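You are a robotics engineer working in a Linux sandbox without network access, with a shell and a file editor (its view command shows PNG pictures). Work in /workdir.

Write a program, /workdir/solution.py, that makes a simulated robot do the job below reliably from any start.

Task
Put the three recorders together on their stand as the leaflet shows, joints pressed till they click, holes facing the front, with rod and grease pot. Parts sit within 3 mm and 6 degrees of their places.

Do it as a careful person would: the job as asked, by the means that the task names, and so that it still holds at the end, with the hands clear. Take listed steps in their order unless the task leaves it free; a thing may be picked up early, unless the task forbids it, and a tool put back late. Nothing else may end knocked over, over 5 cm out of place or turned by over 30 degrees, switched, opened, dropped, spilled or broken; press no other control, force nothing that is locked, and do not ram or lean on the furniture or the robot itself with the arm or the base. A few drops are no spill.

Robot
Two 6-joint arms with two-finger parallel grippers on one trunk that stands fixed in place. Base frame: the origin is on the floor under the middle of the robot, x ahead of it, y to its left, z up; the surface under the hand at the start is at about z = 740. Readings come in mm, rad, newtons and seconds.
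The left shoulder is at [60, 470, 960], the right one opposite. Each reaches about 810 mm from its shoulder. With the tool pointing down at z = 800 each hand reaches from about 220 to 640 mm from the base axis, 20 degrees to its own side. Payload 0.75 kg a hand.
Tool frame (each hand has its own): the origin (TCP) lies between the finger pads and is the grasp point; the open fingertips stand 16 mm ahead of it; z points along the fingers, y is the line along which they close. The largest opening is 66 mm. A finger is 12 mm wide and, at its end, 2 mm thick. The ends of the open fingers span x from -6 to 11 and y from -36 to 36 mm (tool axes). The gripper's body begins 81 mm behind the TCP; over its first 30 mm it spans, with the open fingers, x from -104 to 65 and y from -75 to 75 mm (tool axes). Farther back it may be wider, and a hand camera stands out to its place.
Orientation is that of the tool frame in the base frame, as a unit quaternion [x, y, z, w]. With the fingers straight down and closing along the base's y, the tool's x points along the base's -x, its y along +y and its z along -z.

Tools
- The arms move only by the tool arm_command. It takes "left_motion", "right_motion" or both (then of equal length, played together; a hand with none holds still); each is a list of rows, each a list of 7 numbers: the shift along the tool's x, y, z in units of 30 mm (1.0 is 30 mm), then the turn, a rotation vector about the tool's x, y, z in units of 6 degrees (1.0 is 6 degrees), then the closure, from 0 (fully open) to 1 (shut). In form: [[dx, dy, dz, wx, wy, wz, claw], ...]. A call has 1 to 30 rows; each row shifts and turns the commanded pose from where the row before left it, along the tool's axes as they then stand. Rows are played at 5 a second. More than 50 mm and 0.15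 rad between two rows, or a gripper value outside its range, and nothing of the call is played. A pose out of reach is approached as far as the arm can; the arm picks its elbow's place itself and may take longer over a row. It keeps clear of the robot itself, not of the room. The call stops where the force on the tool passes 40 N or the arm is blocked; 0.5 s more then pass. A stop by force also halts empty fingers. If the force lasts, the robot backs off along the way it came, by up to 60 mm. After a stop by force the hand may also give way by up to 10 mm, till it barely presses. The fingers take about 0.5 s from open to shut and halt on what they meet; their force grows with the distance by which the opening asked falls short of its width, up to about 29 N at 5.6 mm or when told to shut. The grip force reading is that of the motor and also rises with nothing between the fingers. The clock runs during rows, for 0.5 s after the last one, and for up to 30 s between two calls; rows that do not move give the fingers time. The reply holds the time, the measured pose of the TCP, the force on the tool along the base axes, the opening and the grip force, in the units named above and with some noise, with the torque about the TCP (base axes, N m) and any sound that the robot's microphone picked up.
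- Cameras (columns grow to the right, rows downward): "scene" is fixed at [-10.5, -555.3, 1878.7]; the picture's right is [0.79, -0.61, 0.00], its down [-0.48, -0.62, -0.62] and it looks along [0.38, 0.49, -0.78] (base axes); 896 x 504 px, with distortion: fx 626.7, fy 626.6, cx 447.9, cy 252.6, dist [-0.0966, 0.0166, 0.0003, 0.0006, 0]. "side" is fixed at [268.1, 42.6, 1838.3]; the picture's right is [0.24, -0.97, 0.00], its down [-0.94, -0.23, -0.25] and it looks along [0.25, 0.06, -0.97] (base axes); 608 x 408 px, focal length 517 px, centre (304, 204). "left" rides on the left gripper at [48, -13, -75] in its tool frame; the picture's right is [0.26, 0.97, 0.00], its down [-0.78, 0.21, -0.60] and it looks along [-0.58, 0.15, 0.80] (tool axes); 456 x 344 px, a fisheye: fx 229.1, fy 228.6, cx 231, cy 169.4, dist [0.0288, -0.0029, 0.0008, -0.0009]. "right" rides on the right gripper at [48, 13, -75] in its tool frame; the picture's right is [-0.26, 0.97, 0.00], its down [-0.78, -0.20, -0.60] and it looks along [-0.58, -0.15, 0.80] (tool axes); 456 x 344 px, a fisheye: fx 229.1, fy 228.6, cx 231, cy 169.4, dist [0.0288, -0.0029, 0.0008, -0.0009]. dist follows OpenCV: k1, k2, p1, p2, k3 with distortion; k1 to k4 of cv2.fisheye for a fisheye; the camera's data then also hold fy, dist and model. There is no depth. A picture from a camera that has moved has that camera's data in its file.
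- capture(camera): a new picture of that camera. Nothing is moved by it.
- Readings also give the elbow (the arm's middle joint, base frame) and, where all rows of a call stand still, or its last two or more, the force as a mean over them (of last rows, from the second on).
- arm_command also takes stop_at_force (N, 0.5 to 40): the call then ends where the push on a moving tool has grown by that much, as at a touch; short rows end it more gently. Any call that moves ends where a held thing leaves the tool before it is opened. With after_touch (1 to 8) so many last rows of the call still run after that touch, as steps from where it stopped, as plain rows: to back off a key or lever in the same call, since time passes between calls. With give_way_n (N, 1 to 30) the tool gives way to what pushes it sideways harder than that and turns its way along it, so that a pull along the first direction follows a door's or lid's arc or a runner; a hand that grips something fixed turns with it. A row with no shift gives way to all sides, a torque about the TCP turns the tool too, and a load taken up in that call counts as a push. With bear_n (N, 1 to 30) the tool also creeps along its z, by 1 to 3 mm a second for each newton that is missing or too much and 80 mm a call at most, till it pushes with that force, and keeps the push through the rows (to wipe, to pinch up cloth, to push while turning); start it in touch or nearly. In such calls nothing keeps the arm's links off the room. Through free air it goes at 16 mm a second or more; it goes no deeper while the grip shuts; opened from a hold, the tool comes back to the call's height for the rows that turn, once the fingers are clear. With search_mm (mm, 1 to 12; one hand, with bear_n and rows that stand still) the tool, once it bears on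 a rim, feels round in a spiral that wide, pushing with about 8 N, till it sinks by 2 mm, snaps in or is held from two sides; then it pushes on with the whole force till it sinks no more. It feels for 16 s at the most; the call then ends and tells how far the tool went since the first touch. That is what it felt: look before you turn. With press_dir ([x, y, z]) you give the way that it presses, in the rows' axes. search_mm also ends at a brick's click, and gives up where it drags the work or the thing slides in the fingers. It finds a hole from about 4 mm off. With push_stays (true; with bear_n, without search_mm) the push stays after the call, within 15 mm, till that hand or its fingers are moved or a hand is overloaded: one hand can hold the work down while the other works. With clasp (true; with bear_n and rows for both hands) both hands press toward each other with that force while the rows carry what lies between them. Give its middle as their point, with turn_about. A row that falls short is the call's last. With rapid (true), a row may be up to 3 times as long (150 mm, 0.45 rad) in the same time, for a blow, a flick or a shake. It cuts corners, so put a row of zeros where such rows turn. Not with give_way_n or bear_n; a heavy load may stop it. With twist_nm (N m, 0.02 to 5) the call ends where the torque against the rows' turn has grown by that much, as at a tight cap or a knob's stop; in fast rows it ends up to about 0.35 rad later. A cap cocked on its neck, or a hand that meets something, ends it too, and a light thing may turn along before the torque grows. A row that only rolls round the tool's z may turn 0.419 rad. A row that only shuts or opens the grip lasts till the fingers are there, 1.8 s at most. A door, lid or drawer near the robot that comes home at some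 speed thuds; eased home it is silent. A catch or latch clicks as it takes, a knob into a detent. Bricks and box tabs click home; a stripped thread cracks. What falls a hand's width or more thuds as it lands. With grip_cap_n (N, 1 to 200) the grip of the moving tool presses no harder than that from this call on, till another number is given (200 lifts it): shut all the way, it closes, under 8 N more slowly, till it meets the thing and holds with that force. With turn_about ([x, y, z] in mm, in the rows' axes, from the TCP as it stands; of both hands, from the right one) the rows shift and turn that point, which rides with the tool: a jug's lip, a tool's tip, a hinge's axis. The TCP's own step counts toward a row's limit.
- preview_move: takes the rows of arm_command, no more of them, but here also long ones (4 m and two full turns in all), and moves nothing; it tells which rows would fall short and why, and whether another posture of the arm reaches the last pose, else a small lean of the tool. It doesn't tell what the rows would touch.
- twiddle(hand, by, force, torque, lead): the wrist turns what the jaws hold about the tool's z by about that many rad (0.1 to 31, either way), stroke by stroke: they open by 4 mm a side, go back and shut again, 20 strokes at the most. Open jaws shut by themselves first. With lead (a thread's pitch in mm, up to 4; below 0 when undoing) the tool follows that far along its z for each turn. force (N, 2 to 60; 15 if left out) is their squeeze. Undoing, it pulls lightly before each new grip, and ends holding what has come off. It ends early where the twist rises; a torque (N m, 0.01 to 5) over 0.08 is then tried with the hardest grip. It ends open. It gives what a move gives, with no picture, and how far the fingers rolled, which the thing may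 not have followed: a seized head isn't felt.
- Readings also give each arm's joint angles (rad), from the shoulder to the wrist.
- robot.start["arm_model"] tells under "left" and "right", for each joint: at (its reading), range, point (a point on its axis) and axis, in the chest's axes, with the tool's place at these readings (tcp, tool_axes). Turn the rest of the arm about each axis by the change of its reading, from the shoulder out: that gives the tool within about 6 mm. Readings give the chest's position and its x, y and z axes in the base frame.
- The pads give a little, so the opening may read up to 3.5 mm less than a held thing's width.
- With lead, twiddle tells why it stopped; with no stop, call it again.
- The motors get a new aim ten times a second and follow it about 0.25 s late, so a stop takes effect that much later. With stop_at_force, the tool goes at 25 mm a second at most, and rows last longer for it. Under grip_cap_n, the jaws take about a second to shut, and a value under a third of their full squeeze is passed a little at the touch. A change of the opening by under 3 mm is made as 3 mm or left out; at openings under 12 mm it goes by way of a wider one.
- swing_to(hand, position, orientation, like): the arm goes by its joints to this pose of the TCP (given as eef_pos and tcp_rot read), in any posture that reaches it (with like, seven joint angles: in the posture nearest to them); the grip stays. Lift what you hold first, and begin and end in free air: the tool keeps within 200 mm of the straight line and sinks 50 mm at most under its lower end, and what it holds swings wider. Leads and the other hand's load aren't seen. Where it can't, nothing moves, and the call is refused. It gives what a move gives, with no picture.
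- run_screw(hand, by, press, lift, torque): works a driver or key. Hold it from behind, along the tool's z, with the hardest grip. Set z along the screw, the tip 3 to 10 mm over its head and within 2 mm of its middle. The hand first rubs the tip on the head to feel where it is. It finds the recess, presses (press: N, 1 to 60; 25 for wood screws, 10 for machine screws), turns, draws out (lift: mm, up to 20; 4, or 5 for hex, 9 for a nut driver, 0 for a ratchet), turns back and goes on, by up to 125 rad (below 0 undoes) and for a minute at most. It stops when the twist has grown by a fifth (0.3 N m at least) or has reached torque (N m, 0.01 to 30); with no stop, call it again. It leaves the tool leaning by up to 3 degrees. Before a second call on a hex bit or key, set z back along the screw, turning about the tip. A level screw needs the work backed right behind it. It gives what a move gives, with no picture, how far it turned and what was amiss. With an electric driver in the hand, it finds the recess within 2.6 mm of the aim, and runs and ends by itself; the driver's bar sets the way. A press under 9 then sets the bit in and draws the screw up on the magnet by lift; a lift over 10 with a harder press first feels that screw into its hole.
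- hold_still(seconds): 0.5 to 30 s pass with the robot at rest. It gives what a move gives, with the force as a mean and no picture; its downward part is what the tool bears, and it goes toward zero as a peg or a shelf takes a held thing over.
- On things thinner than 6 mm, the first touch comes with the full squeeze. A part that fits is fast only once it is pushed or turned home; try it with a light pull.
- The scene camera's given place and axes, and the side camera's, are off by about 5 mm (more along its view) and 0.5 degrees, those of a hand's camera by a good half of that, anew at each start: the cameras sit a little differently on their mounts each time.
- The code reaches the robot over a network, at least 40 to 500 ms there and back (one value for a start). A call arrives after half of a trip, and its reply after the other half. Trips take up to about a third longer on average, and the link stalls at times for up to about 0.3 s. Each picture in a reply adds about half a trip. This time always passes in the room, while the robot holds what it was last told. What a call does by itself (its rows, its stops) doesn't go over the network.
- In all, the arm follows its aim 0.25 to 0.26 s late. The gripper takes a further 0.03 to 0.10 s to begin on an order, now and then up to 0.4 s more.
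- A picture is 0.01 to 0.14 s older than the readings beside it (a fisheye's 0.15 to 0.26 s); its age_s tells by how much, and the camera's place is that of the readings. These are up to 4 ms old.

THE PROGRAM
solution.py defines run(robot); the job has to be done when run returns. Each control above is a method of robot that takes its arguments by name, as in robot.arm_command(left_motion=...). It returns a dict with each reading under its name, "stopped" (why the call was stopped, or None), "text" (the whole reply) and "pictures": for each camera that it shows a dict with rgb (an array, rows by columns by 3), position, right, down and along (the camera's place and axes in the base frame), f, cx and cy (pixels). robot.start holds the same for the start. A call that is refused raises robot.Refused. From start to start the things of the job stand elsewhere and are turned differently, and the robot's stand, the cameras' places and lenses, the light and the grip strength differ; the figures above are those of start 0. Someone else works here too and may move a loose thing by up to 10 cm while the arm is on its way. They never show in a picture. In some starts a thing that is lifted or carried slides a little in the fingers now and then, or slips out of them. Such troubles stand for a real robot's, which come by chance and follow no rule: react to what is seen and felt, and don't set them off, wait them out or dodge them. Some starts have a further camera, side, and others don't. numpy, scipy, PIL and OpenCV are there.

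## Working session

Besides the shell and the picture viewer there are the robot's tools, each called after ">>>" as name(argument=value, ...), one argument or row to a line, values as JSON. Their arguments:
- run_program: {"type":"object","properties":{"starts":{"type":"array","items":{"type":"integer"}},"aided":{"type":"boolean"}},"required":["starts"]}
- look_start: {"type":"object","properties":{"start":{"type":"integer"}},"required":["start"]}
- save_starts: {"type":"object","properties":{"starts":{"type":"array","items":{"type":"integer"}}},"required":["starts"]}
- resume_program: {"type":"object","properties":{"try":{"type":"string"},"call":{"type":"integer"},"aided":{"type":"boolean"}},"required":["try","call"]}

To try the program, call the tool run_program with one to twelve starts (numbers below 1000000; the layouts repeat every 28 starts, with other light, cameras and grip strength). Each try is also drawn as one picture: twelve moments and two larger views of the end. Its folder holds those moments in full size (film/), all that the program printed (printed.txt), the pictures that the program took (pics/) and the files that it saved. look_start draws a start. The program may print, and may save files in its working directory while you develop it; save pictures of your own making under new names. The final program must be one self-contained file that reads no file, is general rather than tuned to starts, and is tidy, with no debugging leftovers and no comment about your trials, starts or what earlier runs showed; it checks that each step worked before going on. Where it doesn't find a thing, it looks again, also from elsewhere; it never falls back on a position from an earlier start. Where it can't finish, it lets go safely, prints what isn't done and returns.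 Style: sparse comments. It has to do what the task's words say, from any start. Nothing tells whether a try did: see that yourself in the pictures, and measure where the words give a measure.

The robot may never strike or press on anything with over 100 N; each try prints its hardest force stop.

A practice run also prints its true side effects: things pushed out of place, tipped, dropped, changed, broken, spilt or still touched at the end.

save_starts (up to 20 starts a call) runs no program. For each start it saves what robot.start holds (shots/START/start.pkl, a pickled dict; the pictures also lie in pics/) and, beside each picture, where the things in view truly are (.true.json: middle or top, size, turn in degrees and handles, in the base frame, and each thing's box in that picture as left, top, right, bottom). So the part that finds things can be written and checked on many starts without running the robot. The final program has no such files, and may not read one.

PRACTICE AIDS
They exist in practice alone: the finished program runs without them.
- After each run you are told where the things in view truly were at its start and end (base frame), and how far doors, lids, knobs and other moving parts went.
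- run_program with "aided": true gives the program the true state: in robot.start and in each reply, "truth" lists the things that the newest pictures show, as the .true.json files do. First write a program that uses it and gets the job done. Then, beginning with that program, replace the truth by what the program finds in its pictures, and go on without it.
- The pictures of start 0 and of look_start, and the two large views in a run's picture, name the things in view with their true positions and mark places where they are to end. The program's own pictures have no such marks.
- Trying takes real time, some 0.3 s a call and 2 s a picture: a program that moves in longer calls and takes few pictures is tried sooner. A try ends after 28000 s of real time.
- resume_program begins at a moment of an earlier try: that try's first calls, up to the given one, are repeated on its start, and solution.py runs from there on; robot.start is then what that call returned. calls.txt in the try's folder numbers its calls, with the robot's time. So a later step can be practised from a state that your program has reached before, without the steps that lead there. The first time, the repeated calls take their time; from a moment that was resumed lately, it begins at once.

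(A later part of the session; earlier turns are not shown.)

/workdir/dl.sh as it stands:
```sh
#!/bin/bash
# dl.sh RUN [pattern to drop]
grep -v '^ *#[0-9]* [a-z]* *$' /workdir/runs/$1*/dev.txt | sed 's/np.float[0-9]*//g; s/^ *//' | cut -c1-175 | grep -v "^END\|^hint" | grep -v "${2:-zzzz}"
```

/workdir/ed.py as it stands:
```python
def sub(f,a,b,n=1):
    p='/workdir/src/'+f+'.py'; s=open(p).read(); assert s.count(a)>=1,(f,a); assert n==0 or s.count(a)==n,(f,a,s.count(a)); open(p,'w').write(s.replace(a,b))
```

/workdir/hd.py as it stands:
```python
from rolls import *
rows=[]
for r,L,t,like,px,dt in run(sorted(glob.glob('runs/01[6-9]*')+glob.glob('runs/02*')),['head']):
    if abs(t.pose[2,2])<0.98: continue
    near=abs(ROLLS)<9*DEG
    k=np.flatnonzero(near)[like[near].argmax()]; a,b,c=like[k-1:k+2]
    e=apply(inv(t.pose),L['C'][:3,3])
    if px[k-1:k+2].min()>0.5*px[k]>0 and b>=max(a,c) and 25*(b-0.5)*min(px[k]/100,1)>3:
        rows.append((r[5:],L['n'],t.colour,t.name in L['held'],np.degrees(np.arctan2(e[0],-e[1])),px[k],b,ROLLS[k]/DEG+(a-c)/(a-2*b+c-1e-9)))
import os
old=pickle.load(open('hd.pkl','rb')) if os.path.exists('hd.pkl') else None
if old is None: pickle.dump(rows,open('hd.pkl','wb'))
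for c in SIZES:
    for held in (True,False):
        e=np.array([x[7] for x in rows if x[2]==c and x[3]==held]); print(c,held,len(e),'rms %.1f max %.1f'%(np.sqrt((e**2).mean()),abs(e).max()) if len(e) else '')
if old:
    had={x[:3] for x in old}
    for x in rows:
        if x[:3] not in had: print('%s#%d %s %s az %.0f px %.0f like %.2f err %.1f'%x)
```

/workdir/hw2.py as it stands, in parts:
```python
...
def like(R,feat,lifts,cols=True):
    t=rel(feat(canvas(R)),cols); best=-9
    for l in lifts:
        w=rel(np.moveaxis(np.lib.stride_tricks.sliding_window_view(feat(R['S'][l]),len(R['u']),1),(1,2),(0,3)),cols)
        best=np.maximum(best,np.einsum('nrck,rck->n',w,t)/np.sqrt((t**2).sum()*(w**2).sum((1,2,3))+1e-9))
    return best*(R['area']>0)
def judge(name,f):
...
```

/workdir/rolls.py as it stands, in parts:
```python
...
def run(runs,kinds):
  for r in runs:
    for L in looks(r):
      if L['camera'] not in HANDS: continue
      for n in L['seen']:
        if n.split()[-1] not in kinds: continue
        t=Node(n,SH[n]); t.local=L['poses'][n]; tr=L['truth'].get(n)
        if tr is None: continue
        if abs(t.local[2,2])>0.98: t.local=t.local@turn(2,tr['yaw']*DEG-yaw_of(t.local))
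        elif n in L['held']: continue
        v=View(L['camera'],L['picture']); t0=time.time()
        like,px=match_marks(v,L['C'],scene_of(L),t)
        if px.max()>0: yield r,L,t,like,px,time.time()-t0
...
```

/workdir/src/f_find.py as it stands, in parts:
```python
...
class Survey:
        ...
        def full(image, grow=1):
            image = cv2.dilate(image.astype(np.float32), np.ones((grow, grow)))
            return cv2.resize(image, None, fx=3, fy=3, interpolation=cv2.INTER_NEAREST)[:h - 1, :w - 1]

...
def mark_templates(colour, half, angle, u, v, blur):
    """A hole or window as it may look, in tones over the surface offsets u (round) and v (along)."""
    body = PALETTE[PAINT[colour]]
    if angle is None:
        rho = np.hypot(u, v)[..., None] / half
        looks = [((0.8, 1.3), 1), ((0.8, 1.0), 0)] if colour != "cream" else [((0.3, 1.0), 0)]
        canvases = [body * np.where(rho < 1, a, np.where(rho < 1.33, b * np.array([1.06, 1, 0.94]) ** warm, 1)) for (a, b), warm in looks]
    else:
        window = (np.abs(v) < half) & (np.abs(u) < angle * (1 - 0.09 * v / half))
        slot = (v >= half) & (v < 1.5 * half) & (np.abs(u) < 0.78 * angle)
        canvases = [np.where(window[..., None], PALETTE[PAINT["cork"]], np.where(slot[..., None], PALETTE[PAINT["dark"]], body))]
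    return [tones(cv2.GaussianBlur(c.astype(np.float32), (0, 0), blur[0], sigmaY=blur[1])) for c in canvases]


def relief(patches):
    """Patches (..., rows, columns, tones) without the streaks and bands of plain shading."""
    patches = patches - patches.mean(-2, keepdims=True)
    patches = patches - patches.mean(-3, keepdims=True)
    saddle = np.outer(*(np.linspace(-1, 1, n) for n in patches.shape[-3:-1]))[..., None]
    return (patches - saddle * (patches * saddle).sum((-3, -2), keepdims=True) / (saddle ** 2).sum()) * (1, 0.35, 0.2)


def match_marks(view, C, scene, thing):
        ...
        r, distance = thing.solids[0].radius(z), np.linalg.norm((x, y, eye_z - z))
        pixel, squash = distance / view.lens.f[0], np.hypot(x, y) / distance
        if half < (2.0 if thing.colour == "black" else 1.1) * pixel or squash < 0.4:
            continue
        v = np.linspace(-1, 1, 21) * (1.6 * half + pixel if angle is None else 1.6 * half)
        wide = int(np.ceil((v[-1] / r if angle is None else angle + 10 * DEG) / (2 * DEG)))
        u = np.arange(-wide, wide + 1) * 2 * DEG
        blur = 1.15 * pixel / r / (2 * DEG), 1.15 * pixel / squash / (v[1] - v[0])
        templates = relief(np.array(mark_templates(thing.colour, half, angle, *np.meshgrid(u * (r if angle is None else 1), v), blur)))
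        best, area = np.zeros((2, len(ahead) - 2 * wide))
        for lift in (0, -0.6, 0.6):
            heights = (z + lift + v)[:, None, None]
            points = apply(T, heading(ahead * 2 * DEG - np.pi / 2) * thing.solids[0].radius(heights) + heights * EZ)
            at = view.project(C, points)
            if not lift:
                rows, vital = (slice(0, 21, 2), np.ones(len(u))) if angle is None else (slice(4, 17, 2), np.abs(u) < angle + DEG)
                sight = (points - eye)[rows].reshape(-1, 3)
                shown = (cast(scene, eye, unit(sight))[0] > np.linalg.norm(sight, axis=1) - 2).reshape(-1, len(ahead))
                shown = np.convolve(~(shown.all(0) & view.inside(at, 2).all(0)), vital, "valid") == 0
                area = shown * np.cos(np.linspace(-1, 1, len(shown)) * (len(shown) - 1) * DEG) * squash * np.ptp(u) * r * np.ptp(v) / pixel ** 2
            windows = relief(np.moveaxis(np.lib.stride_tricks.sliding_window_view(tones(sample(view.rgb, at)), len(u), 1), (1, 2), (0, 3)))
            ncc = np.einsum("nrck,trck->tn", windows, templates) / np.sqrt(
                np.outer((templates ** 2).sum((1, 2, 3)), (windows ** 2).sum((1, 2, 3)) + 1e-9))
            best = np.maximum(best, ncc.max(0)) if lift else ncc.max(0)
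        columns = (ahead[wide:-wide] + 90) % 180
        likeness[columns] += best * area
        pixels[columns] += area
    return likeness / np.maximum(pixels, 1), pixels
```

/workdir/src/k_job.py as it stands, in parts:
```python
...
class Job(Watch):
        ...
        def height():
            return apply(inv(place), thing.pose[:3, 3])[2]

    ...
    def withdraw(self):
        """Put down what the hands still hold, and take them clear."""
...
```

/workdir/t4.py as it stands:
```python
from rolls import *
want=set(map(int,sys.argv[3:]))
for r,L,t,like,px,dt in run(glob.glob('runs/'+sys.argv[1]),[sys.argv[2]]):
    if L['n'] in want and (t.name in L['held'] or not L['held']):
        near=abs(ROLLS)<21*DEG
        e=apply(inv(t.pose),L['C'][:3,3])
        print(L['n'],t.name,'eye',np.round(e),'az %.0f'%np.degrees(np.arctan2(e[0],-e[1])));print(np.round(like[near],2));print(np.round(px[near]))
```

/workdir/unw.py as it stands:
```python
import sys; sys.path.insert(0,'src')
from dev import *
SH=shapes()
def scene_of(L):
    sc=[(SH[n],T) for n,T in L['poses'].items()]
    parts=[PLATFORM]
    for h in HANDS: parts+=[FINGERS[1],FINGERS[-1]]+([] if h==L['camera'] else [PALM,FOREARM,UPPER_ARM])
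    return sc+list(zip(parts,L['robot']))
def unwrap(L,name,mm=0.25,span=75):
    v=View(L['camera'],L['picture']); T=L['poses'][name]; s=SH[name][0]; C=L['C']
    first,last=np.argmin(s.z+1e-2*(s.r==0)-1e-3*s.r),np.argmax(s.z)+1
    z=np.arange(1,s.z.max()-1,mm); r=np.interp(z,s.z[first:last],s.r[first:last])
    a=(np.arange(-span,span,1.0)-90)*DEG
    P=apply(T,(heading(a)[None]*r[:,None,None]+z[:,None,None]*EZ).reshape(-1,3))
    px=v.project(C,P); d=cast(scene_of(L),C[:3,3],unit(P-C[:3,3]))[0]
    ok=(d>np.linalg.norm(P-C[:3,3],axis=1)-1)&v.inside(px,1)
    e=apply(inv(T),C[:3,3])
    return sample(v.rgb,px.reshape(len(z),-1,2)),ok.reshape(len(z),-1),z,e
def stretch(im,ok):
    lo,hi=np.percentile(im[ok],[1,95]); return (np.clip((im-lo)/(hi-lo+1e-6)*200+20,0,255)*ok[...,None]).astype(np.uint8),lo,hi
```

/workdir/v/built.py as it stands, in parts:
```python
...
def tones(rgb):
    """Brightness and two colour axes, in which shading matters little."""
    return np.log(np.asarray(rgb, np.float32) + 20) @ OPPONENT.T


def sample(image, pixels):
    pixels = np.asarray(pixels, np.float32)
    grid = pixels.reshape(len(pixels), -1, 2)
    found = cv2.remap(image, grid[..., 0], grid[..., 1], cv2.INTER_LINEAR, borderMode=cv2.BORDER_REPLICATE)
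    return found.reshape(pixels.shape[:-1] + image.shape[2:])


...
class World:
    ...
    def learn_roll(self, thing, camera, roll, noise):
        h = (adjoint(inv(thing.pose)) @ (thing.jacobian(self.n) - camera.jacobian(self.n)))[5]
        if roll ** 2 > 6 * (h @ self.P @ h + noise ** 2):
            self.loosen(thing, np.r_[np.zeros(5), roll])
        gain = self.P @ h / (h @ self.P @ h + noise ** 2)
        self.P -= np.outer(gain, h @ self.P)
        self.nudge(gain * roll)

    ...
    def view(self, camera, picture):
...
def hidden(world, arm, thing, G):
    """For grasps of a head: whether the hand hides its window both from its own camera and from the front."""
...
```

```bash
cd /workdir && export OMP_NUM_THREADS=1 OPENBLAS_NUM_THREADS=1 && cat > hw4.py <<'EOF'
from hw2 import *
L=(0,-0.6,0.6,-1.8,1.8)
for nm,f in (('A',lambda R:like(R,A,L)),('max',lambda R:np.maximum(like(R,A,L),like(R,B,L))),('max.05',lambda R:np.maximum(like(R,A,L),like(R,B,L)-0.05)),('max3',lambda R:np.maximum(like(R,A,(0,-1.8,1.8)),like(R,B,(0,-1.8,1.8))))):
    o=judge(nm,f); az=np.array([R['az'] for R in rows]); px=np.array([R['area'].max() for R in rows])
    for c in SIZES:
        s=c
        for lo,hi in ((0,10),(10,20),(20,30),(30,90)):
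            m=np.isfinite(o[:,0])&(abs(az)>=lo)&(abs(az)<hi)&np.array([R['colour']==c for R in rows])
            if m.any(): s+='  az%d: n%d rms %.1f max %.1f bias %.1f'%(lo,m.sum(),np.sqrt((o[m,0]**2).mean()),abs(o[m,0]).max(),(o[m,0]*np.sign(az[m])).mean())
        print('   ',s)
    z=o[:,0]/np.sqrt(0.5+225/px+(az/20)**2+(10*np.maximum(0.9-o[:,1],0))**2); print('  z rms %.2f max %.1f'%(np.sqrt(np.nanmean(z**2)),np.nanmax(abs(z))))
    for R,x in zip(rows,o):
        if nm=='max' and x[2]>0.62 and not x[1]>x[2]: print('     false',R['run'],R['n'],R['colour'],'az %.0f'%R['az'],x)
EOF
python3 hw4.py
```

```text
A: bl1 9/13 rms 1.9 max 3.5 | bl0 65/76 rms 1.3 max 3.3 | cr1 7/7 rms 0.8 max 1.3 | cr0 47/53 rms 1.6 max 4.0 | br1 6/10 rms 0.9 max 1.4 | br0 27/36 rms 1.0 max 2.5 |  false 8
    black  az0: n24 rms 0.8 max 1.9 bias 0.2  az10: n15 rms 1.7 max 3.5 bias -0.6  az20: n23 rms 1.3 max 3.3 bias -0.4  az30: n12 rms 1.9 max 2.8 bias 0.8
    cream  az0: n26 rms 1.4 max 4.0 bias -0.0  az10: n14 rms 1.8 max 3.8 bias -0.1  az20: n9 rms 1.6 max 2.8 bias 0.7  az30: n5 rms 1.3 max 2.1 bias 1.1
    brown  az0: n20 rms 0.9 max 2.1 bias -0.2  az10: n12 rms 1.2 max 2.5 bias -0.5  az20: n1 rms 0.5 max 0.5 bias 0.5
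  z rms 1.05 max 3.7
max: bl1 13/13 rms 1.3 max 2.7 | bl0 67/76 rms 1.7 max 5.4 | cr1 7/7 rms 0.9 max 1.3 | cr0 47/53 rms 1.7 max 4.5 | br1 10/10 rms 1.4 max 2.4 | br0 35/36 rms 1.5 max 4.4 |  false 6
    black  az0: n27 rms 1.3 max 3.3 bias -0.2  az10: n16 rms 1.4 max 2.7 bias -0.4  az20: n26 rms 1.7 max 4.3 bias -0.2  az30: n11 rms 2.5 max 5.4 bias 1.2
    cream  az0: n26 rms 1.3 max 4.0 bias 0.1  az10: n14 rms 1.9 max 4.5 bias -0.1  az20: n9 rms 1.8 max 3.1 bias 0.6  az30: n5 rms 1.2 max 1.8 bias 0.8
    brown  az0: n25 rms 1.4 max 3.5 bias 0.1  az10: n15 rms 1.6 max 4.4 bias -0.3  az20: n5 rms 1.6 max 2.4 bias 1.3
  z rms 1.24 max 3.7
     false 017_start13 761 black az 148 [ nan  nan 0.64 0.  ]
     false 024_start34 691 brown az 50 [ nan  nan 0.63 0.  ]
     false 024_start34 739 black az -49 [ nan  nan 0.67 0.  ]
     false 024_start45 742 cream az -171 [ nan  nan 0.71 0.  ]
     false 024_start45 785 cream az -159 [ nan  nan 0.68 0.  ]
     false 024_start45 819 cream az -172 [ nan  nan 0.62 0.  ]
max.05: bl1 11/13 rms 1.1 max 2.7 | bl0 69/76 rms 1.7 max 5.4 | cr1 7/7 rms 0.8 max 1.3 | cr0 47/53 rms 1.7 max 4.4 | br1 10/10 rms 1.4 max 2.4 | br0 35/36 rms 1.5 max 4.4 |  false 4
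    black  az0: n27 rms 1.2 max 3.3 bias -0.2  az10: n16 rms 1.4 max 2.7 bias -0.4  az20: n24 rms 1.7 max 4.3 bias -0.1  az30: n13 rms 2.3 max 5.4 bias 1.0
    cream  az0: n26 rms 1.4 max 4.0 bias -0.0  az10: n14 rms 1.9 max 4.4 bias -0.1  az20: n9 rms 1.7 max 2.8 bias 0.7  az30: n5 rms 1.3 max 2.1 bias 1.0
    brown  az0: n25 rms 1.3 max 3.5 bias 0.1  az10: n15 rms 1.6 max 4.4 bias -0.3  az20: n5 rms 1.5 max 2.4 bias 1.3
  z rms 1.20 max 3.7
max3: bl1 13/13 rms 1.4 max 3.2 | bl0 67/76 rms 1.7 max 5.4 | cr1 7/7 rms 0.9 max 1.3 | cr0 47/53 rms 1.6 max 4.2 | br1 10/10 rms 1.4 max 2.4 | br0 35/36 rms 1.5 max 4.4 |  false 6
    black  az0: n27 rms 1.2 max 2.7 bias -0.1  az10: n16 rms 1.4 max 3.0 bias -0.5  az20: n26 rms 1.8 max 4.3 bias -0.3  az30: n11 rms 2.6 max 5.4 bias 1.2
    cream  az0: n26 rms 1.3 max 4.0 bias 0.1  az10: n14 rms 1.9 max 4.2 bias -0.1  az20: n9 rms 1.6 max 2.8 bias 0.7  az30: n5 rms 1.2 max 1.7 bias 0.8
    brown  az0: n25 rms 1.4 max 3.5 bias 0.1  az10: n15 rms 1.6 max 4.4 bias -0.3  az20: n5 rms 1.6 max 2.4 bias 1.3
  z rms 1.22 max 3.7
```

```bash
cd /workdir && export OMP_NUM_THREADS=1 OPENBLAS_NUM_THREADS=1 && mkdir -p old/src5 && cp src/*.py old/src5/ && python3 - <<'EOF'
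from ed import sub
f='src/f_find.py'
sub(f,'''"""A hole or window as it may look, in tones over the surface offsets u (round) and v (along)."""''','''"""A hole or window as it may look, over the surface offsets u (round) and v (along)."""''')
sub(f,'''    return [tones(cv2.GaussianBlur(c.astype(np.float32), (0, 0), blur[0], sigmaY=blur[1])) for c in canvases]
''','''    return np.array([cv2.GaussianBlur(c.astype(np.float32), (0, 0), blur[0], sigmaY=blur[1]) for c in canvases])


def shades(rgb):
    return tones(rgb) * (1, 0.35, 0.2)


def warmth(rgb):
    """Red against blue: a white highlight leaves that as it is."""
    return rgb[..., :1].astype(np.float32) - rgb[..., 2:]
''')
sub(f,'''    return (patches - saddle * (patches * saddle).sum((-3, -2), keepdims=True) / (saddle ** 2).sum()) * (1, 0.35, 0.2)
''','''    return patches - saddle * (patches * saddle).sum((-3, -2), keepdims=True) / (saddle ** 2).sum()


def correlate(strip, templates):
    """How well the best of the templates matches at each place along a strip."""
    windows = relief(np.moveaxis(np.lib.stride_tricks.sliding_window_view(strip, templates.shape[2], 1), (1, 2), (0, 3)))
    templates = relief(templates)
    energy = np.outer((templates ** 2).sum((1, 2, 3)), (windows ** 2).sum((1, 2, 3)) + 1e-9)
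    return (np.einsum("nrck,trck->tn", windows, templates) / np.sqrt(energy)).max(0)
''')
sub(f,'''        templates = relief(np.array(mark_templates(thing.colour, half, angle, *np.meshgrid(u * (r if angle is None else 1), v), blur)))
        best, area = np.zeros((2, len(ahead) - 2 * wide))
        for lift in (0, -0.6, 0.6):
''','''        templates = mark_templates(thing.colour, half, angle, *np.meshgrid(u * (r if angle is None else 1), v), blur)
        best, area = np.full((2, len(ahead) - 2 * wide), -1.0)
        for lift in (0, -0.6, 0.6) if angle is None else (0, -0.9, 0.9, -1.8, 1.8):
''')
sub(f,'''            windows = relief(np.moveaxis(np.lib.stride_tricks.sliding_window_view(tones(sample(view.rgb, at)), len(u), 1), (1, 2), (0, 3)))
            ncc = np.einsum("nrck,trck->tn", windows, templates) / np.sqrt(
                np.outer((templates ** 2).sum((1, 2, 3)), (windows ** 2).sum((1, 2, 3)) + 1e-9))
            best = np.maximum(best, ncc.max(0)) if lift else ncc.max(0)
''','''            strip = sample(view.rgb, at)
            best = np.maximum(best, correlate(shades(strip), shades(templates)))
            if angle is not None:
                best = np.maximum(best, 0.92 * correlate(warmth(strip), warmth(templates)))
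''')
EOF
python3 t4.py 024_start30 head 643 694 741; python3 hd.py | head -60
```

```text
643 brown head eye [ 12. -62.  28.] az 11
[-0.33 -0.32 -0.28 -0.21 -0.11 -0.03  0.02  0.02  0.02  0.04  0.09  0.14  0.18  0.21  0.22  0.23  0.24  0.25  0.26  0.26  0.25]
[2519. 2568. 2614. 2657. 2697. 2733. 2766. 2796. 2822. 2845. 2865. 2880. 2893. 2902. 2907. 2909. 2907. 2902. 2893. 2880. 2865.]
694 brown head eye [ 27. -49.  28.] az 29
[ 0.    0.    0.    0.    0.    0.    0.   -0.22 -0.21 -0.2  -0.18 -0.15 -0.12 -0.08 -0.03  0.03  0.08  0.11  0.12  0.14  0.16]
[   0.    0.    0.    0.    0.    0.    0. 2367. 2426. 2481. 2534. 2583. 2630. 2673. 2713. 2749. 2783. 2813. 2839. 2862. 2881.]
741 brown head eye [  0. -56.  29.] az 0
[-0.4  -0.37 -0.3  -0.19 -0.07  0.02  0.09  0.16  0.21  0.26  0.32  0.37  0.39  0.38  0.34  0.3   0.26  0.22  0.19  0.15  0.12]
[2848. 2882. 2913. 2941. 2964. 2985. 3001. 3014. 3023. 3029. 3031. 3029. 3023. 3014. 3001. 2985. 2964. 2941. 2913. 2882. 2848.]Traceback (most recent call last):
  File "<stdin>", line 3, in <module>
  File "/workdir/ed.py", line 2, in sub
    p='/workdir/src/'+f+'.py'; s=open(p).read(); assert s.count(a)>=1,(f,a); assert n==0 or s.count(a)==n,(f,a,s.count(a)); open(p,'w').write(s.replace(a,b))
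                                 ~~~~^^^
FileNotFoundError: [Errno 2] No such file or directory: '/workdir/src/src/f_find.py.py'
Traceback (most recent call last):
  File "/workdir/hd.py", line 3, in <module>
    for r,L,t,like,px,dt in run(sorted(glob.glob('runs/01[6-9]*')+glob.glob('runs/02*')),['head']):
                            ~~~^^^^^^^^^^^^^^^^^^^^^^^^^^^^^^^^^^^^^^^^^^^^^^^^^^^^^^^^^^^^^^^^^^^
  File "/workdir/rolls.py", line 6, in run
    for L in looks(r):
             ~~~~~^^^
  File "/workdir/src/dev.py", line 118, in looks
    with open(path+'/looks.pkl','rb') as f:
         ~~~~^^^^^^^^^^^^^^^^^^^^^^^^
FileNotFoundError: [Errno 2] No such file or directory: 'runs/023_start30/looks.pkl'
```

```bash
cd /workdir && ./dl.sh 024_start45 | grep -n -B8 -A14 "fingers missed" | cut -c1-200
```

```text
259-entered 31.4 of 38.0 [-1.2  -1.38] [-0.6, 0.4, 1.0]
260-lowered 0.7 [0.3, 0.1, 1.8]
261-== checkpoint rod call 501 clock 973.2 cpu 101 [stand [-2.7  3.6  0. ] tilt 0.1/0 yaw 29.7/30.0] [rod [ 1.  -0.2 -0.8] tilt 0.4/0 yaw 25.2/22.0]
262-face black middle stand ('0.71', 'right')
263-marks black middle px 591/597 at -2 like 0.69 odds 1.00
264-askew black [0.37 1.5 ] 0.0 [(1.6), (0.9)]
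265-ways l inf l 43.3 r inf r inf l 64.0 r inf
266-took black head left h 46 tilt -15 gap 22.8 of 19.7
267:!! the fingers missed the black head
268-ways l inf l 43.6 r inf r inf l 63.9 r inf
269-took black head left h 11 tilt 15 gap 20.6 of 24.0
270-#531 left black head:179/0.8 [black head [-0.8  1.4  0.3] tilt 90.8/91 yaw -79.9/-86.0]
271-regrasp black head direct inf over inf
272-#535 left black head:170/0.7 [black head [-0.1 -0.1  0.6] tilt 29.1/29 yaw -146.0/-144.0]
273-#540 right black head:48/0.9 [black head [-0.2 -1.3  0.1] tilt 29.2/29 yaw -146.3/-144.0]
274-#543 right black head:52/0.9 [black head [-0.5 -1.3  0.2] tilt 29.4/29 yaw -146.4/-144.0]
275-took black head right h 73 tilt 15 gap 18.0 of 22.8
276-#554 left black head:116/0.7 [black head [ 0.2 -1.3  0.3] tilt 30.0/30 yaw -148.4/-144.0]
277-#555 right black head:88/0.8 [black head [-0.3 -1.4  0.9] tilt 30.2/30 yaw -148.3/-144.0]
278-regrasp black head direct inf over 1.4
279-#562 right black head:88/0.6 [black head [-0.2 -2.1  2.7] tilt 148.3/149 yaw -13.1/-129.0]
280-#567 left black head:98/0.9 [black head [ 0.3 -1.9  1.7] tilt 148.6/150 yaw -13.4/-129.0]
281-#570 left black head:115/0.9 [black head [ 0.3 -1.6  1.4] tilt 148.8/150 yaw -14.3/-129.0]
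```

```bash
cd /workdir && export OMP_NUM_THREADS=1 OPENBLAS_NUM_THREADS=1 && python3 - <<'EOF'
from ed import sub
f='f_find'
sub(f,'''"""A hole or window as it may look, in tones over the surface offsets u (round) and v (along)."""''','''"""A hole or window as it may look, over the surface offsets u (round) and v (along)."""''')
sub(f,'''    return [tones(cv2.GaussianBlur(c.astype(np.float32), (0, 0), blur[0], sigmaY=blur[1])) for c in canvases]
''','''    return np.array([cv2.GaussianBlur(c.astype(np.float32), (0, 0), blur[0], sigmaY=blur[1]) for c in canvases])


def shades(rgb):
    return tones(rgb) * (1, 0.35, 0.2)


def warmth(rgb):
    """Red against blue: a white highlight leaves that as it is."""
    return rgb[..., :1].astype(np.float32) - rgb[..., 2:]
''')
sub(f,'''    return (patches - saddle * (patches * saddle).sum((-3, -2), keepdims=True) / (saddle ** 2).sum()) * (1, 0.35, 0.2)
''','''    return patches - saddle * (patches * saddle).sum((-3, -2), keepdims=True) / (saddle ** 2).sum()


def correlate(strip, templates):
    """How well the best of the templates matches at each place along a strip."""
    windows = relief(np.moveaxis(np.lib.stride_tricks.sliding_window_view(strip, templates.shape[2], 1), (1, 2), (0, 3)))
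    templates = relief(templates)
    energy = np.outer((templates ** 2).sum((1, 2, 3)), (windows ** 2).sum((1, 2, 3)) + 1e-9)
    return (np.einsum("nrck,trck->tn", windows, templates) / np.sqrt(energy)).max(0)
''')
sub(f,'''        templates = relief(np.array(mark_templates(thing.colour, half, angle, *np.meshgrid(u * (r if angle is None else 1), v), blur)))
        best, area = np.zeros((2, len(ahead) - 2 * wide))
        for lift in (0, -0.6, 0.6):
''','''        templates = mark_templates(thing.colour, half, angle, *np.meshgrid(u * (r if angle is None else 1), v), blur)
        best, area = np.full((2, len(ahead) - 2 * wide), -1.0)
        for lift in (0, -0.6, 0.6) if angle is None else (0, -0.9, 0.9, -1.8, 1.8):
''')
sub(f,'''            windows = relief(np.moveaxis(np.lib.stride_tricks.sliding_window_view(tones(sample(view.rgb, at)), len(u), 1), (1, 2), (0, 3)))
            ncc = np.einsum("nrck,trck->tn", windows, templates) / np.sqrt(
                np.outer((templates ** 2).sum((1, 2, 3)), (windows ** 2).sum((1, 2, 3)) + 1e-9))
            best = np.maximum(best, ncc.max(0)) if lift else ncc.max(0)
''','''            strip = sample(view.rgb, at)
            best = np.maximum(best, correlate(shades(strip), shades(templates)))
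            if angle is not None:
                best = np.maximum(best, 0.92 * correlate(warmth(strip), warmth(templates)))
''')
EOF
sed -i "s/  for r in runs:/  for r in [r for r in runs if os.path.exists(r+'\/looks.pkl')]:/" rolls.py
python3 t4.py 024_start30 head 643 694 741; python3 hd.py | head -70
```

```text
643 brown head eye [ 12. -62.  28.] az 11
[0.05 0.1  0.15 0.22 0.31 0.41 0.51 0.61 0.71 0.77 0.79 0.77 0.71 0.62 0.51 0.4  0.3  0.29 0.3  0.31 0.3 ]
[2519. 2568. 2614. 2657. 2697. 2733. 2766. 2796. 2822. 2845. 2865. 2880. 2893. 2902. 2907. 2909. 2907. 2902. 2893. 2880. 2865.]
694 brown head eye [ 27. -49.  28.] az 29
[0.   0.   0.   0.   0.   0.   0.   0.43 0.54 0.64 0.7  0.72 0.71 0.68 0.63 0.57 0.49 0.4  0.31 0.23 0.17]
[   0.    0.    0.    0.    0.    0.    0. 2367. 2426. 2481. 2534. 2583. 2630. 2673. 2713. 2749. 2783. 2813. 2839. 2862. 2881.]
741 brown head eye [  0. -56.  29.] az 0
[0.15 0.21 0.26 0.31 0.36 0.42 0.49 0.57 0.66 0.73 0.78 0.78 0.74 0.67 0.56 0.45 0.35 0.26 0.23 0.2  0.16]
[2848. 2882. 2913. 2941. 2964. 2985. 3001. 3014. 3023. 3029. 3031. 3029. 3023. 3014. 3001. 2985. 2964. 2941. 2913. 2882. 2848.]
black True 27 rms 1.1 max 2.6
black False 54 rms 1.7 max 5.4
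cream True 10 rms 0.8 max 1.3
cream False 44 rms 1.7 max 4.0
brown True 15 rms 1.9 max 5.1
brown False 31 rms 1.5 max 4.4
016_start0#559 black True az 5 px 663 like 0.86 err -0.4
016_start0#581 black False az 17 px 207 like 0.86 err -2.2
016_start0#620 black False az -32 px 193 like 0.87 err -5.4
016_start0#636 brown True az 9 px 3228 like 0.83 err 2.2
016_start0#671 brown False az -11 px 246 like 0.84 err -4.4
016_start0#674 brown False az -8 px 239 like 0.80 err -3.5
016_start0#681 brown False az -7 px 254 like 0.76 err -2.8
019_start3#679 black True az 17 px 1068 like 0.84 err -1.1
019_start3#681 black True az 33 px 483 like 0.89 err -0.2
019_start3#685 black True az 27 px 311 like 0.94 err -0.3
019_start3#687 black True az 30 px 308 like 0.90 err 0.8
019_start3#689 black True az 29 px 280 like 0.90 err -0.4
019_start3#720 black False az 1 px 247 like 0.87 err -3.1
019_start3#765 black False az -28 px 203 like 0.84 err -4.3
019_start3#858 brown True az 39 px 1387 like 0.82 err 5.1
021_start21#749 black True az -22 px 528 like 0.88 err -1.5
021_start21#751 black True az -22 px 543 like 0.93 err 0.1
021_start21#753 black True az -21 px 592 like 0.90 err -0.2
021_start21#759 black True az -22 px 531 like 0.90 err 1.9
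021_start21#761 black True az -21 px 690 like 0.91 err 1.9
021_start21#763 black True az -18 px 613 like 0.91 err 1.8
021_start4#1331 brown True az -10 px 2285 like 0.85 err -0.2
021_start4#1335 brown True az -12 px 2708 like 0.85 err 0.5
022_start21#709 cream True az 5 px 1018 like 0.91 err 0.4
022_start21#743 cream True az -12 px 1546 like 0.88 err -0.5
022_start21#838 black False az -32 px 506 like 0.88 err 1.3
022_start21#842 cream False az 2 px 677 like 0.89 err 2.2
022_start21#842 black False az -32 px 534 like 0.91 err -0.0
022_start21#846 black False az -33 px 388 like 0.91 err 1.4
022_start21#868 cream False az -2 px 410 like 0.91 err 0.7
022_start21#868 black False az -25 px 390 like 0.89 err 3.3
022_start21#881 brown False az -14 px 2455 like 0.89 err 0.2
022_start21#907 brown False az -1 px 2639 like 0.88 err 0.3
022_start21#907 cream False az -32 px 338 like 0.90 err -0.5
022_start21#909 cream False az -0 px 643 like 0.91 err 0.4
022_start21#909 black False az -25 px 549 like 0.90 err 1.9
022_start21#915 cream False az 4 px 1029 like 0.91 err 0.6
022_start21#915 black False az -22 px 641 like 0.87 err 1.3
022_start8#596 black True az -26 px 1290 like 0.93 err -0.4
022_start8#614 black False az -22 px 700 like 0.94 err 0.6
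022_start8#632 cream True az 29 px 1665 like 0.86 err 1.2
022_start8#655 cream False az 26 px 889 like 0.95 err 0.4
022_start8#704 brown True az 14 px 2446 like 0.93 err -2.5
022_start8#704 cream False az -20 px 202 like 0.92 err -1.0
022_start8#731 black False az -9 px 1441 like 0.95 err -0.5
022_start8#738 cream False az -4 px 1917 like 0.97 err 1.1
022_start8#747 brown False az 4 px 2842 like 0.95 err -0.7
024_start30#553 black True az 11 px 1059 like 0.85 err -0.7
024_start30#555 black True az 16 px 761 like 0.90 err -0.2
024_start30#584 black False az 7 px 570 like 0.90 err -1.5
024_start30#603 cream True az 11 px 1692 like 0.85 err -0.7
024_start30#623 cream False az 6 px 949 like 0.92 err -1.3
024_start30#643 brown True az 11 px 2865 like 0.79 err -0.1
024_start30#674 black False az 34 px 211 like 0.87 err 0.4
024_start30#694 brown True az 29 px 2583 like 0.72 err 2.4
024_start30#719 black False az 22 px 167 like 0.88 err 2.0
024_start30#737 black False az 25 px 147 like 0.89 err 2.5
024_start30#741 brown True az 0 px 3029 like 0.78 err 1.3
024_start30#769 cream False az 18 px 188 like 0.91 err -3.7
024_start30#769 black False az -1 px 164 like 0.91 err 1.0
024_start30#772 cream False az 22 px 189 like 0.90 err -2.2
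024_start30#772 black False az 2 px 177 like 0.92 err 0.9
024_start30#783 black False az 9 px 195 like 0.90 err 0.5
024_start30#788 brown True az 14 px 1591 like 0.81 err -1.7
```

```bash
cd /workdir && export OMP_NUM_THREADS=1 OPENBLAS_NUM_THREADS=1 && python3 - <<'EOF'
from ed import sub
sub('j_watch','''        askance = (np.arctan2(x, -y) / (20 * DEG)) ** 2 + (10 * max(0.9 - b, 0)) ** 2 if thing.kind == "head" else 0
        self.world.learn_roll(thing, camera, roll, np.sqrt(0.5 + 225 / pixels[k] + askance) * DEG)
''','''        variance = 0.5 + 225 / pixels[k]
        if thing.kind == "head":
            variance += 400 / pixels[k] + (np.arctan2(x, -y) / (20 * DEG)) ** 2 + (10 * max(0.9 - b, 0)) ** 2
        self.world.learn_roll(thing, camera, roll, np.sqrt(variance) * DEG)
''')
f='k_job'
sub(f,'''        self.grasps, self.tried, self.done, self.silent = {}, [], [], []
''','''        self.grasps, self.tried, self.blind, self.done, self.silent = {}, [], [], [], []
''')
sub(f,'''        if thing.kind == "head":
            return cost + UNREAD * hidden(self.world, arm, thing, grasps.poses)
''','''        cost = cost + UNREAD * self.count(self.blind, arm, thing)
        if thing.kind == "head":
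            return cost + UNREAD * hidden(self.world, arm, thing, grasps.poses)
''')
sub(f,'''    def best(self, cost, n):
''','''    def count(self, record, arm, thing):
        """How often each of a thing's grasps, whichever way round, is on record."""
        grasps = self.grasps[thing]
        return np.array([record.count((thing, arm, *kind)) for kind in zip(grasps.height, grasps.tilt)])

    def best(self, cost, n):
''')
sub(f,''' + [self.tried.count((thing, arm, *kind)) for kind in zip(grasps.height, grasps.tilt)]''',''' + self.count(self.tried, arm, thing)''')
sub(f,'''        self.tried.append((thing, arm, grasps.height[k], grasps.tilt[k]))
        return arm, k''','''        return arm, k''')
sub(f,'''        expected = thing.pose
        self.go(arm, before)
''','''        expected = thing.pose
        self.tried.append((thing, arm, grasps.height[k], grasps.tilt[k]))
        self.go(arm, before)
''')
sub(f,'''                        self.handicap = UNREAD
''','''                        self.handicap = UNREAD
                        self.blind.append(next(grasp for grasp in self.tried[::-1] if grasp[1] is arm))
''')
sub(f,'''    except Trouble as trouble:
        print(trouble)
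    job.withdraw()''','''    except Exception as error:
        print("Stopped:", error)
    job.withdraw()''')
EOF
cat src/h_motion.py; (python3 sim.py 2 7 9 2>&1 | tail -8)
```

```text
from g_room import *

# ---------------------------------------------------------------- moving the arms

OPENING = 66.0
SAG = np.array([0, 0.12, 0.12, 0.5, 0.5, 0.5]) * DEG
FRICTION = np.array([0.12, 0.2, 0.1, 0.1, 0.1, 0.1]) * DEG
GIVE = np.array([0.3, 0.2, 0.22, 0.7, 0.7, 0.7]) * DEG


def trace(*words):
    with open("dev.txt", "a") as f:
        print("   ", *words, file=f)


class Trouble(Exception):
    """A step did not work."""


class NoWay(Trouble):
    """No clear way was found."""


def straight(A, B, step=4.0):
    """Poses along the straight way from A to B."""
    D = gap_between(A, B)
    n = int(max(np.linalg.norm(D[:3]), 150 * np.linalg.norm(D[3:])) / step) + 1
    return np.array([A @ twist(D * k / n) for k in range(n + 1)])


def unloaded(arm, q):
    """The aim that holds the arm's own weight at q."""
    return q - SAG * arm.nominal.weight(q)


def friction(arm, q):
    """How far a joint's aim has to lead before the joint turns."""
    return FRICTION + 0.08 * DEG * np.abs(arm.nominal.weight(q))


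class Driver:
    """Sends rows that allow for the arms' sag and friction, and keeps the world up to date."""

    def __init__(self, robot):
        self.robot = robot
        self.world = World(robot.start)
        self.rng = np.random.default_rng(0)
        self.reply, self.heard = robot.start, []

    def call(self, name, **arguments):
        try:
            self.reply = getattr(self.robot, name)(**arguments)
        except self.robot.Refused as refusal:
            raise Trouble(f"{name} was refused: {refusal}")
        self.world.note(self.reply)
        if self.reply.get("heard"):
            self.heard.append(self.reply["heard"])
            trace("heard", self.reply["heard"])
        if "out of reach" in self.reply["text"]:
            trace("SHORT", [l for l in self.reply["text"].split("\n") if "out of reach" in l])
        if self.reply.get("stopped"):
            trace("STOPPED", self.reply["stopped"])
        return self.reply

    def check_grip(self, arm):
        thing = arm.load
        if thing is not None and arm.closure == 1 and arm.gap < 0.4 * arm.span:
            self.world.hand_on(thing, None)
            arm.load, thing.last, thing.local, thing.fallen = None, thing.middle, None, True
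            raise Trouble(f"the {thing.name} slipped out of the {arm.name} hand")

    def capture(self, camera):
        return self.world.view(camera, self.robot.capture(camera=camera)["pictures"][camera])

    def conclude(self, arm, aim):
        """Take stock after a move. Returns why it was stopped, if it was."""
        stopped = self.reply["stopped"] or ("out of reach" if "out of reach" in self.reply["text"] else None)
        arm.lean = (arm.q if stopped else aim) - unloaded(arm, arm.q)
        for each in self.world.arms.values():
            self.check_grip(each)
        return stopped

    def send(self, arm, aims, **options):
        """One call that takes the motors' aim through aims."""
        poses = arm.nominal.forward(np.array([unloaded(arm, arm.q) + arm.lean, *aims]))
        rows = []
        for A, B in zip(poses, poses[1:]):
            step = gap_between(A, B)
            n = int(max(np.linalg.norm(step[:3]) / 49, np.linalg.norm(step[3:]) / 0.147)) + 1
            way = [A @ twist(step * k / n) for k in range(n + 1)]
            rows += [[*(gap_between(a, b) / spread(30, 6)), arm.closure] for a, b in zip(way, way[1:])]
        self.call("arm_command", **{arm.name + "_motion": rows}, **options)
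        return self.conclude(arm, aims[-1])

    def play(self, arm, postures, swing=False):
        """Move through free air, leaning on each joint's friction in the direction that it turns."""
        before, lean, aims = arm.q, arm.lean, []
        for a, b in zip([before, *postures], postures):
            limit = friction(arm, b)
            lean = np.clip(lean + limit * (b - a) / (0.06 * DEG), -limit, limit)
            aims.append(unloaded(arm, b) + lean)
        if swing:
            T, like = arm.nominal.forward(aims[-1]), np.insert(aims[-1], 2, 0)
            self.call("swing_to", hand=arm.name, position=list(T[:3, 3]), orientation=list(Rotation.from_matrix(T[:3, :3]).as_quat()), like=list(like))
            stopped = self.conclude(arm, aims[-1])
        else:
            stopped = self.send(arm, aims)
        slid = ((arm.q - before) * lean > 0.2 * DEG * limit) & (not stopped)
        arm.lean = np.where(slid, lean, np.clip(arm.lean, -limit, limit))
        if len(postures) > 8 or swing:
            trace("END", "swing" if swing else "rows", arm.name, "%.1f" % np.linalg.norm((arm.nominal.forward(postures[-1]) - arm.read)[:3, 3]), *np.round((arm.q - postures[-1]) / DEG, 2), *np.round(arm.nominal.weight(arm.q) - arm.nominal.weight(before), 2))
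        return stopped

    def bear(self, arm, T, more):
        """In contact: steer towards the pose T and push down by so many newtons more."""
        torque = arm.chain.jacobian(arm.q, arm.pose[:3, 3])[2] * more / 1000
        aim = unloaded(arm, arm.q) + arm.lean
        step = self.postures(arm, T[None])[1] - arm.q - GIVE * torque
        return self.send(arm, [aim + step / 2] + [aim + step] * 3)

    def relax(self, arm):
        aim = unloaded(arm, arm.q)
        self.send(arm, [aim + arm.lean * share for share in np.linspace(1, 0, int(np.abs(arm.lean).max() / DEG) + 3)[1:]])

    def follow(self, arm, path, pace=1.0):
        """Run along a chain of postures. Rows can't pass a straight wrist: that stretch is swung by the joints."""
        path = np.concatenate([np.linspace(a, b, int(np.abs(b - a).max() / 0.03) + 2)[1:] for a, b in zip(path, path[1:])])
        bent = np.flatnonzero(np.abs(path[:, 4]) > WRIST_BEND - 0.03)
        cuts = [b for a, b in zip(bent, bent[1:]) if path[a, 4] * path[b, 4] < 0]
        for k, piece in enumerate(np.split(path, cuts)):
            if k < len(cuts):
                piece = piece[:np.flatnonzero(np.abs(piece[:, 4]) > WRIST_BEND - 0.03)[-1] + 1]
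            stopped = k and self.play(arm, piece[:1], swing=True) or self.run_along(arm, piece, pace)
            if stopped:
                return stopped
        return None

    def run_along(self, arm, path, pace):
        """Play close postures as rows, easing in and out. pace 1 is about 170 mm a second."""
        path = np.r_[[arm.q], path]
        poses = arm.nominal.forward(path)
        steps = np.array([gap_between(A, B) for A, B in zip(poses, poses[1:])])
        effort = np.max([np.linalg.norm(steps[:, :3], axis=1) / 34, np.linalg.norm(steps[:, 3:], axis=1) / 0.11,
                         np.abs(np.diff(path, axis=0)).max(1) / 0.2], 0)
        way = np.r_[0, np.cumsum(effort + 1e-9)] / pace
        n = int(way[-1] + 2.5)
        speed = np.minimum(np.minimum(np.arange(n) + 1, n - np.arange(n)), 2.5)
        times = np.cumsum(speed) / speed.sum() * way[-1]
        postures = np.array([np.interp(times, way, joint) for joint in path.T]).T
        for chunk in np.array_split(postures, (n - 1) // 27 + 1):
            stopped = self.play(arm, chunk)
            if stopped:
                return stopped
            if np.abs(arm.q - chunk[-1]).max() > 0.3:
                return "off the planned way"
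        return None

    def postures(self, arm, poses):
        """Postures along poses, on from the present one; small errors of the model cancel."""
        poses = poses @ inv(arm.pose) @ arm.chain.forward(arm.q)
        path = [arm.q]
        for T in poses:
            path.append(arm.chain.nearest(T, path[-1]))
        if arm.chain.slack(np.array(path)).min() < 0 or np.abs(np.diff(path, axis=0)).max() > 0.8:
            raise Trouble(f"the {arm.name} hand can't follow a straight line there")
        return path

    def glide(self, arm, T, pace=0.5):
        return self.follow(arm, self.postures(arm, straight(arm.pose, T)), pace)

    def settle(self, arm, T, point=(0, 0, 0), within=0.7, tries=7):
        """Correct until point (in the tool) is where the tool pose T puts it."""
        for k in range(tries + 1):
            off = np.linalg.norm(apply(arm.pose, point) - apply(T, point)) + 20 * np.linalg.norm(gap_between(arm.pose, T)[3:])
            if off < within + 0.25 * k or k == tries:
                return off
            if self.play(arm, self.postures(arm, straight(arm.pose, T, 12)[1:])[1:]):
                raise Trouble(f"the {arm.name} hand met something")

    def travel(self, arm, goal, path=None):
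        """Go to a posture by a clear way."""
        for _ in range(3):
            path = path or Room(self.world, arm).route(arm.q, goal, self.rng)
            if path is None:
                break
            stopped, path = self.follow(arm, path), None
            if not stopped:
                return
            trace("travel", arm.name, stopped)
        raise NoWay(f"no clear way for the {arm.name} arm")

    def grip(self, arm, gap, **options):
        arm.closure = float(np.clip(1 - gap / OPENING, 0, 1))
        self.call("arm_command", **{arm.name + "_motion": [[0] * 6 + [arm.closure]] * 3}, **options)
2 yaw -119 11213221111 0 shows 1 looks 112 cpu 54 []
7 yaw  -95 21213221111 0 shows 0 looks 116 cpu 77 []
9 yaw  -91 11112221111 0 shows 0 looks 101 cpu 58 []
```

>>> run_program(
  starts=[63,66,70,75],
  aided=true,
)

```text
start 63: the program ran to its end; ended at 1368 s after 769 calls; force stops 0; side effects: none; picture: runs/025_start63/film.png
truly, at the start (base frame, mm): recorder stand middle [464.0, 44.0, 783.0], turned -95.0 degrees; brown foot joint middle [472.0, -432.0, 792.0], turned 58.0 degrees; cream foot joint middle [399.0, 496.0, 776.0], turned 7.0 degrees; black foot joint middle [534.0, -421.0, 767.0], turned -113.0 degrees; cleaning rod middle [597.0, -309.0, 772.0], turned -91.0 degrees; cork grease pot middle [566.0, 509.0, 750.0], turned -106.0 degrees; brown middle joint middle [598.0, -200.0, 772.0], turned -91.0 degrees; brown head joint middle [447.0, 385.0, 772.0], turned -88.0 degrees; cream middle joint middle [597.0, -255.0, 772.0], turned -91.0 degrees; cream head joint middle [452.0, 250.0, 772.0], turned -88.0 degrees; black middle joint middle [598.0, -145.0, 772.0], turned -91.0 degrees; black head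 joint middle [450.0, 315.0, 772.0], turned -88.0 degrees; long felted rest middle [600.0, -223.0, 756.0], turned -91.0 degrees; short felted rest middle [450.0, 318.0, 755.0], turned -88.0 degrees
truly, at the end (base frame, mm): recorder stand middle [463.0, 44.0, 783.0], turned -95.0 degrees; brown foot joint middle [470.0, 132.0, 816.0], turned -93.0 degrees; cream foot joint middle [465.0, 59.0, 800.0], turned -95.0 degrees; black foot joint middle [459.0, -2.0, 791.0], turned -93.0 degrees; cleaning rod middle [481.0, -58.0, 876.0], turned -21.0 degrees; cork grease pot middle [431.0, -52.0, 774.0], turned -91.0 degrees; brown middle joint middle [470.0, 132.0, 966.0], turned -94.0 degrees; brown head joint middle [470.0, 131.0, 1148.0], turned -95.0 degrees; cream middle joint middle [465.0, 59.0, 904.0], turned -95.0 degrees; cream head joint middle [465.0, 59.0, 1029.0], turned -95.0 degrees; black middle joint middle [459.0, -2.0, 869.0], turned -93.0 degrees; black head joint middle [460.0, -2.0, 964.0], turned -94.0 degrees; short felted rest middle [450.0, 315.0, 755.0], turned -88.0 degrees
the pot is not where it was
All three recorders, the rod and the pot are in place.

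start 66: the program ran to its end; ended at 1435 s after 703 calls; force stops 0; side effects: none; picture: runs/025_start66/film.png
truly, at the start (base frame, mm): recorder stand middle [449.0, 105.0, 783.0], turned -106.0 degrees; brown foot joint middle [355.0, -196.0, 792.0], turned -107.0 degrees; cream foot joint middle [379.0, 452.0, 776.0], turned 159.0 degrees; black foot joint middle [678.0, -347.0, 767.0], turned 98.0 degrees; cleaning rod middle [537.0, -247.0, 772.0], turned -89.0 degrees; cork grease pot middle [616.0, 538.0, 750.0], turned -70.0 degrees; brown middle joint middle [535.0, -137.0, 772.0], turned -89.0 degrees; brown head joint middle [657.0, 407.0, 772.0], turned -95.0 degrees; cream middle joint middle [535.0, -192.0, 772.0], turned -89.0 degrees; cream head joint middle [646.0, 272.0, 772.0], turned -95.0 degrees; black middle joint middle [533.0, -82.0, 772.0], turned -89.0 degrees; black head joint middle [651.0, 337.0, 772.0], turned -95.0 degrees; long felted rest middle [538.0, -160.0, 756.0], turned -89.0 degrees
truly, at the end (base frame, mm): recorder stand middle [450.0, 105.0, 783.0], turned -106.0 degrees; brown foot joint middle [474.0, 189.0, 816.0], turned -106.0 degrees; cream foot joint middle [454.0, 120.0, 800.0], turned -105.0 degrees; black foot joint middle [437.0, 60.0, 791.0], turned -106.0 degrees; cleaning rod middle [449.0, -4.0, 876.0], turned -41.0 degrees; cork grease pot middle [401.0, 16.0, 774.0], turned 139.0 degrees; brown middle joint middle [474.0, 189.0, 966.0], turned -105.0 degrees; brown head joint middle [474.0, 190.0, 1148.0], turned -104.0 degrees; cream middle joint middle [454.0, 120.0, 904.0], turned -106.0 degrees; cream head joint middle [454.0, 120.0, 1029.0], turned -105.0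 degrees; black middle joint middle [437.0, 60.0, 869.0], turned -106.0 degrees; black head joint middle [437.0, 60.0, 964.0], turned -105.0 degrees
swing_to was refused: it found no way there; nothing moved
the pot is not where it was
All three recorders, the rod and the pot are in place.

start 70: the program ran to its end; ended at 1649 s after 937 calls; force stops 0; side effects: none; picture: runs/025_start70/film.png
truly, at the start (base frame, mm): recorder stand middle [488.0, 78.0, 783.0], turned 20.0 degrees; brown foot joint middle [517.0, -361.0, 792.0], turned -26.0 degrees; cream foot joint middle [645.0, 406.0, 776.0], turned -111.0 degrees; black foot joint middle [618.0, -340.0, 767.0], turned -56.0 degrees; cleaning rod middle [622.0, -260.0, 772.0], turned -90.0 degrees; cork grease pot middle [481.0, 543.0, 750.0], turned -72.0 degrees; brown middle joint middle [621.0, -150.0, 772.0], turned -90.0 degrees; brown head joint middle [470.0, 384.0, 772.0], turned -66.0 degrees; cream middle joint middle [621.0, -205.0, 772.0], turned -90.0 degrees; cream head joint middle [526.0, 262.0, 772.0], turned -66.0 degrees; black middle joint middle [620.0, -95.0, 772.0], turned -90.0 degrees; black head joint middle [499.0, 321.0, 772.0], turned -66.0 degrees; short felted rest middle [498.0, 323.0, 755.0], turned -66.0 degrees
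truly, at the end (base frame, mm): recorder stand middle [488.0, 79.0, 783.0], turned 20.0 degrees; brown foot joint middle [405.0, 48.0, 816.0], turned 20.0 degrees; cream foot joint middle [473.0, 73.0, 800.0], turned 19.0 degrees; black foot joint middle [532.0, 95.0, 791.0], turned 20.0 degrees; cleaning rod middle [573.0, 137.0, 876.0], turned -21.0 degrees; cork grease pot middle [588.0, 90.0, 774.0], turned -66.0 degrees; brown middle joint middle [405.0, 48.0, 967.0], turned 17.0 degrees; brown head joint middle [405.0, 48.0, 1148.0], turned 21.0 degrees; cream middle joint middle [473.0, 73.0, 904.0], turned 22.0 degrees; cream head joint middle [473.0, 73.0, 1029.0], turned 21.0 degrees; black middle joint middle [532.0, 95.0, 869.0], turned 22.0 degrees; black head joint middle [532.0, 95.0, 964.0], turned 18.0 degrees
All three recorders, the rod and the pot are in place.

start 75: the program ran to its end; ended at 1230 s after 649 calls; force stops 0; side effects: none; picture: runs/025_start75/film.png
truly, at the start (base frame, mm): recorder stand middle [516.0, 171.0, 783.0], turned -150.0 degrees; brown foot joint middle [391.0, -278.0, 792.0], turned 93.0 degrees; cream foot joint middle [567.0, 571.0, 776.0], turned 97.0 degrees; black foot joint middle [453.0, -251.0, 767.0], turned -113.0 degrees; cleaning rod middle [499.0, -175.0, 772.0], turned -89.0 degrees; cork grease pot middle [429.0, 535.0, 750.0], turned -102.0 degrees; brown middle joint middle [497.0, -65.0, 772.0], turned -89.0 degrees; brown head joint middle [568.0, 493.0, 772.0], turned -82.0 degrees; cream middle joint middle [498.0, -120.0, 772.0], turned -89.0 degrees; cream head joint middle [588.0, 360.0, 772.0], turned -82.0 degrees; black middle joint middle [495.0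, -10.0, 772.0], turned -89.0 degrees; black head joint middle [578.0, 424.0, 772.0], turned -82.0 degrees; short felted rest middle [578.0, 427.0, 755.0], turned -82.0 degrees; long felted rest middle [500.0, -89.0, 756.0], turned -89.0 degrees; recorder leaflet middle [782.0, 131.0, 873.0], turned -87.0 degrees
truly, at the end (base frame, mm): recorder stand middle [515.0, 171.0, 783.0], turned -149.0 degrees; brown foot joint middle [591.0, 216.0, 816.0], turned -147.0 degrees; cream foot joint middle [529.0, 179.0, 800.0], turned -149.0 degrees; black foot joint middle [476.0, 148.0, 791.0], turned -149.0 degrees; cleaning rod middle [443.0, 97.0, 877.0], turned -44.0 degrees; cork grease pot middle [420.0, 142.0, 774.0], turned -126.0 degrees; brown middle joint middle [591.0, 216.0, 966.0], turned -147.0 degrees; brown head joint middle [591.0, 216.0, 1148.0], turned -147.0 degrees; cream middle joint middle [529.0, 179.0, 904.0], turned -149.0 degrees; cream head joint middle [529.0, 179.0, 1029.0], turned -148.0 degrees; black middle joint middle [475.0, 148.0, 870.0], turned -149.0 degrees; black head joint middle [475.0, 148.0, 964.0], turned -149.0 degrees
All three recorders, the rod and the pot are in place.
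```

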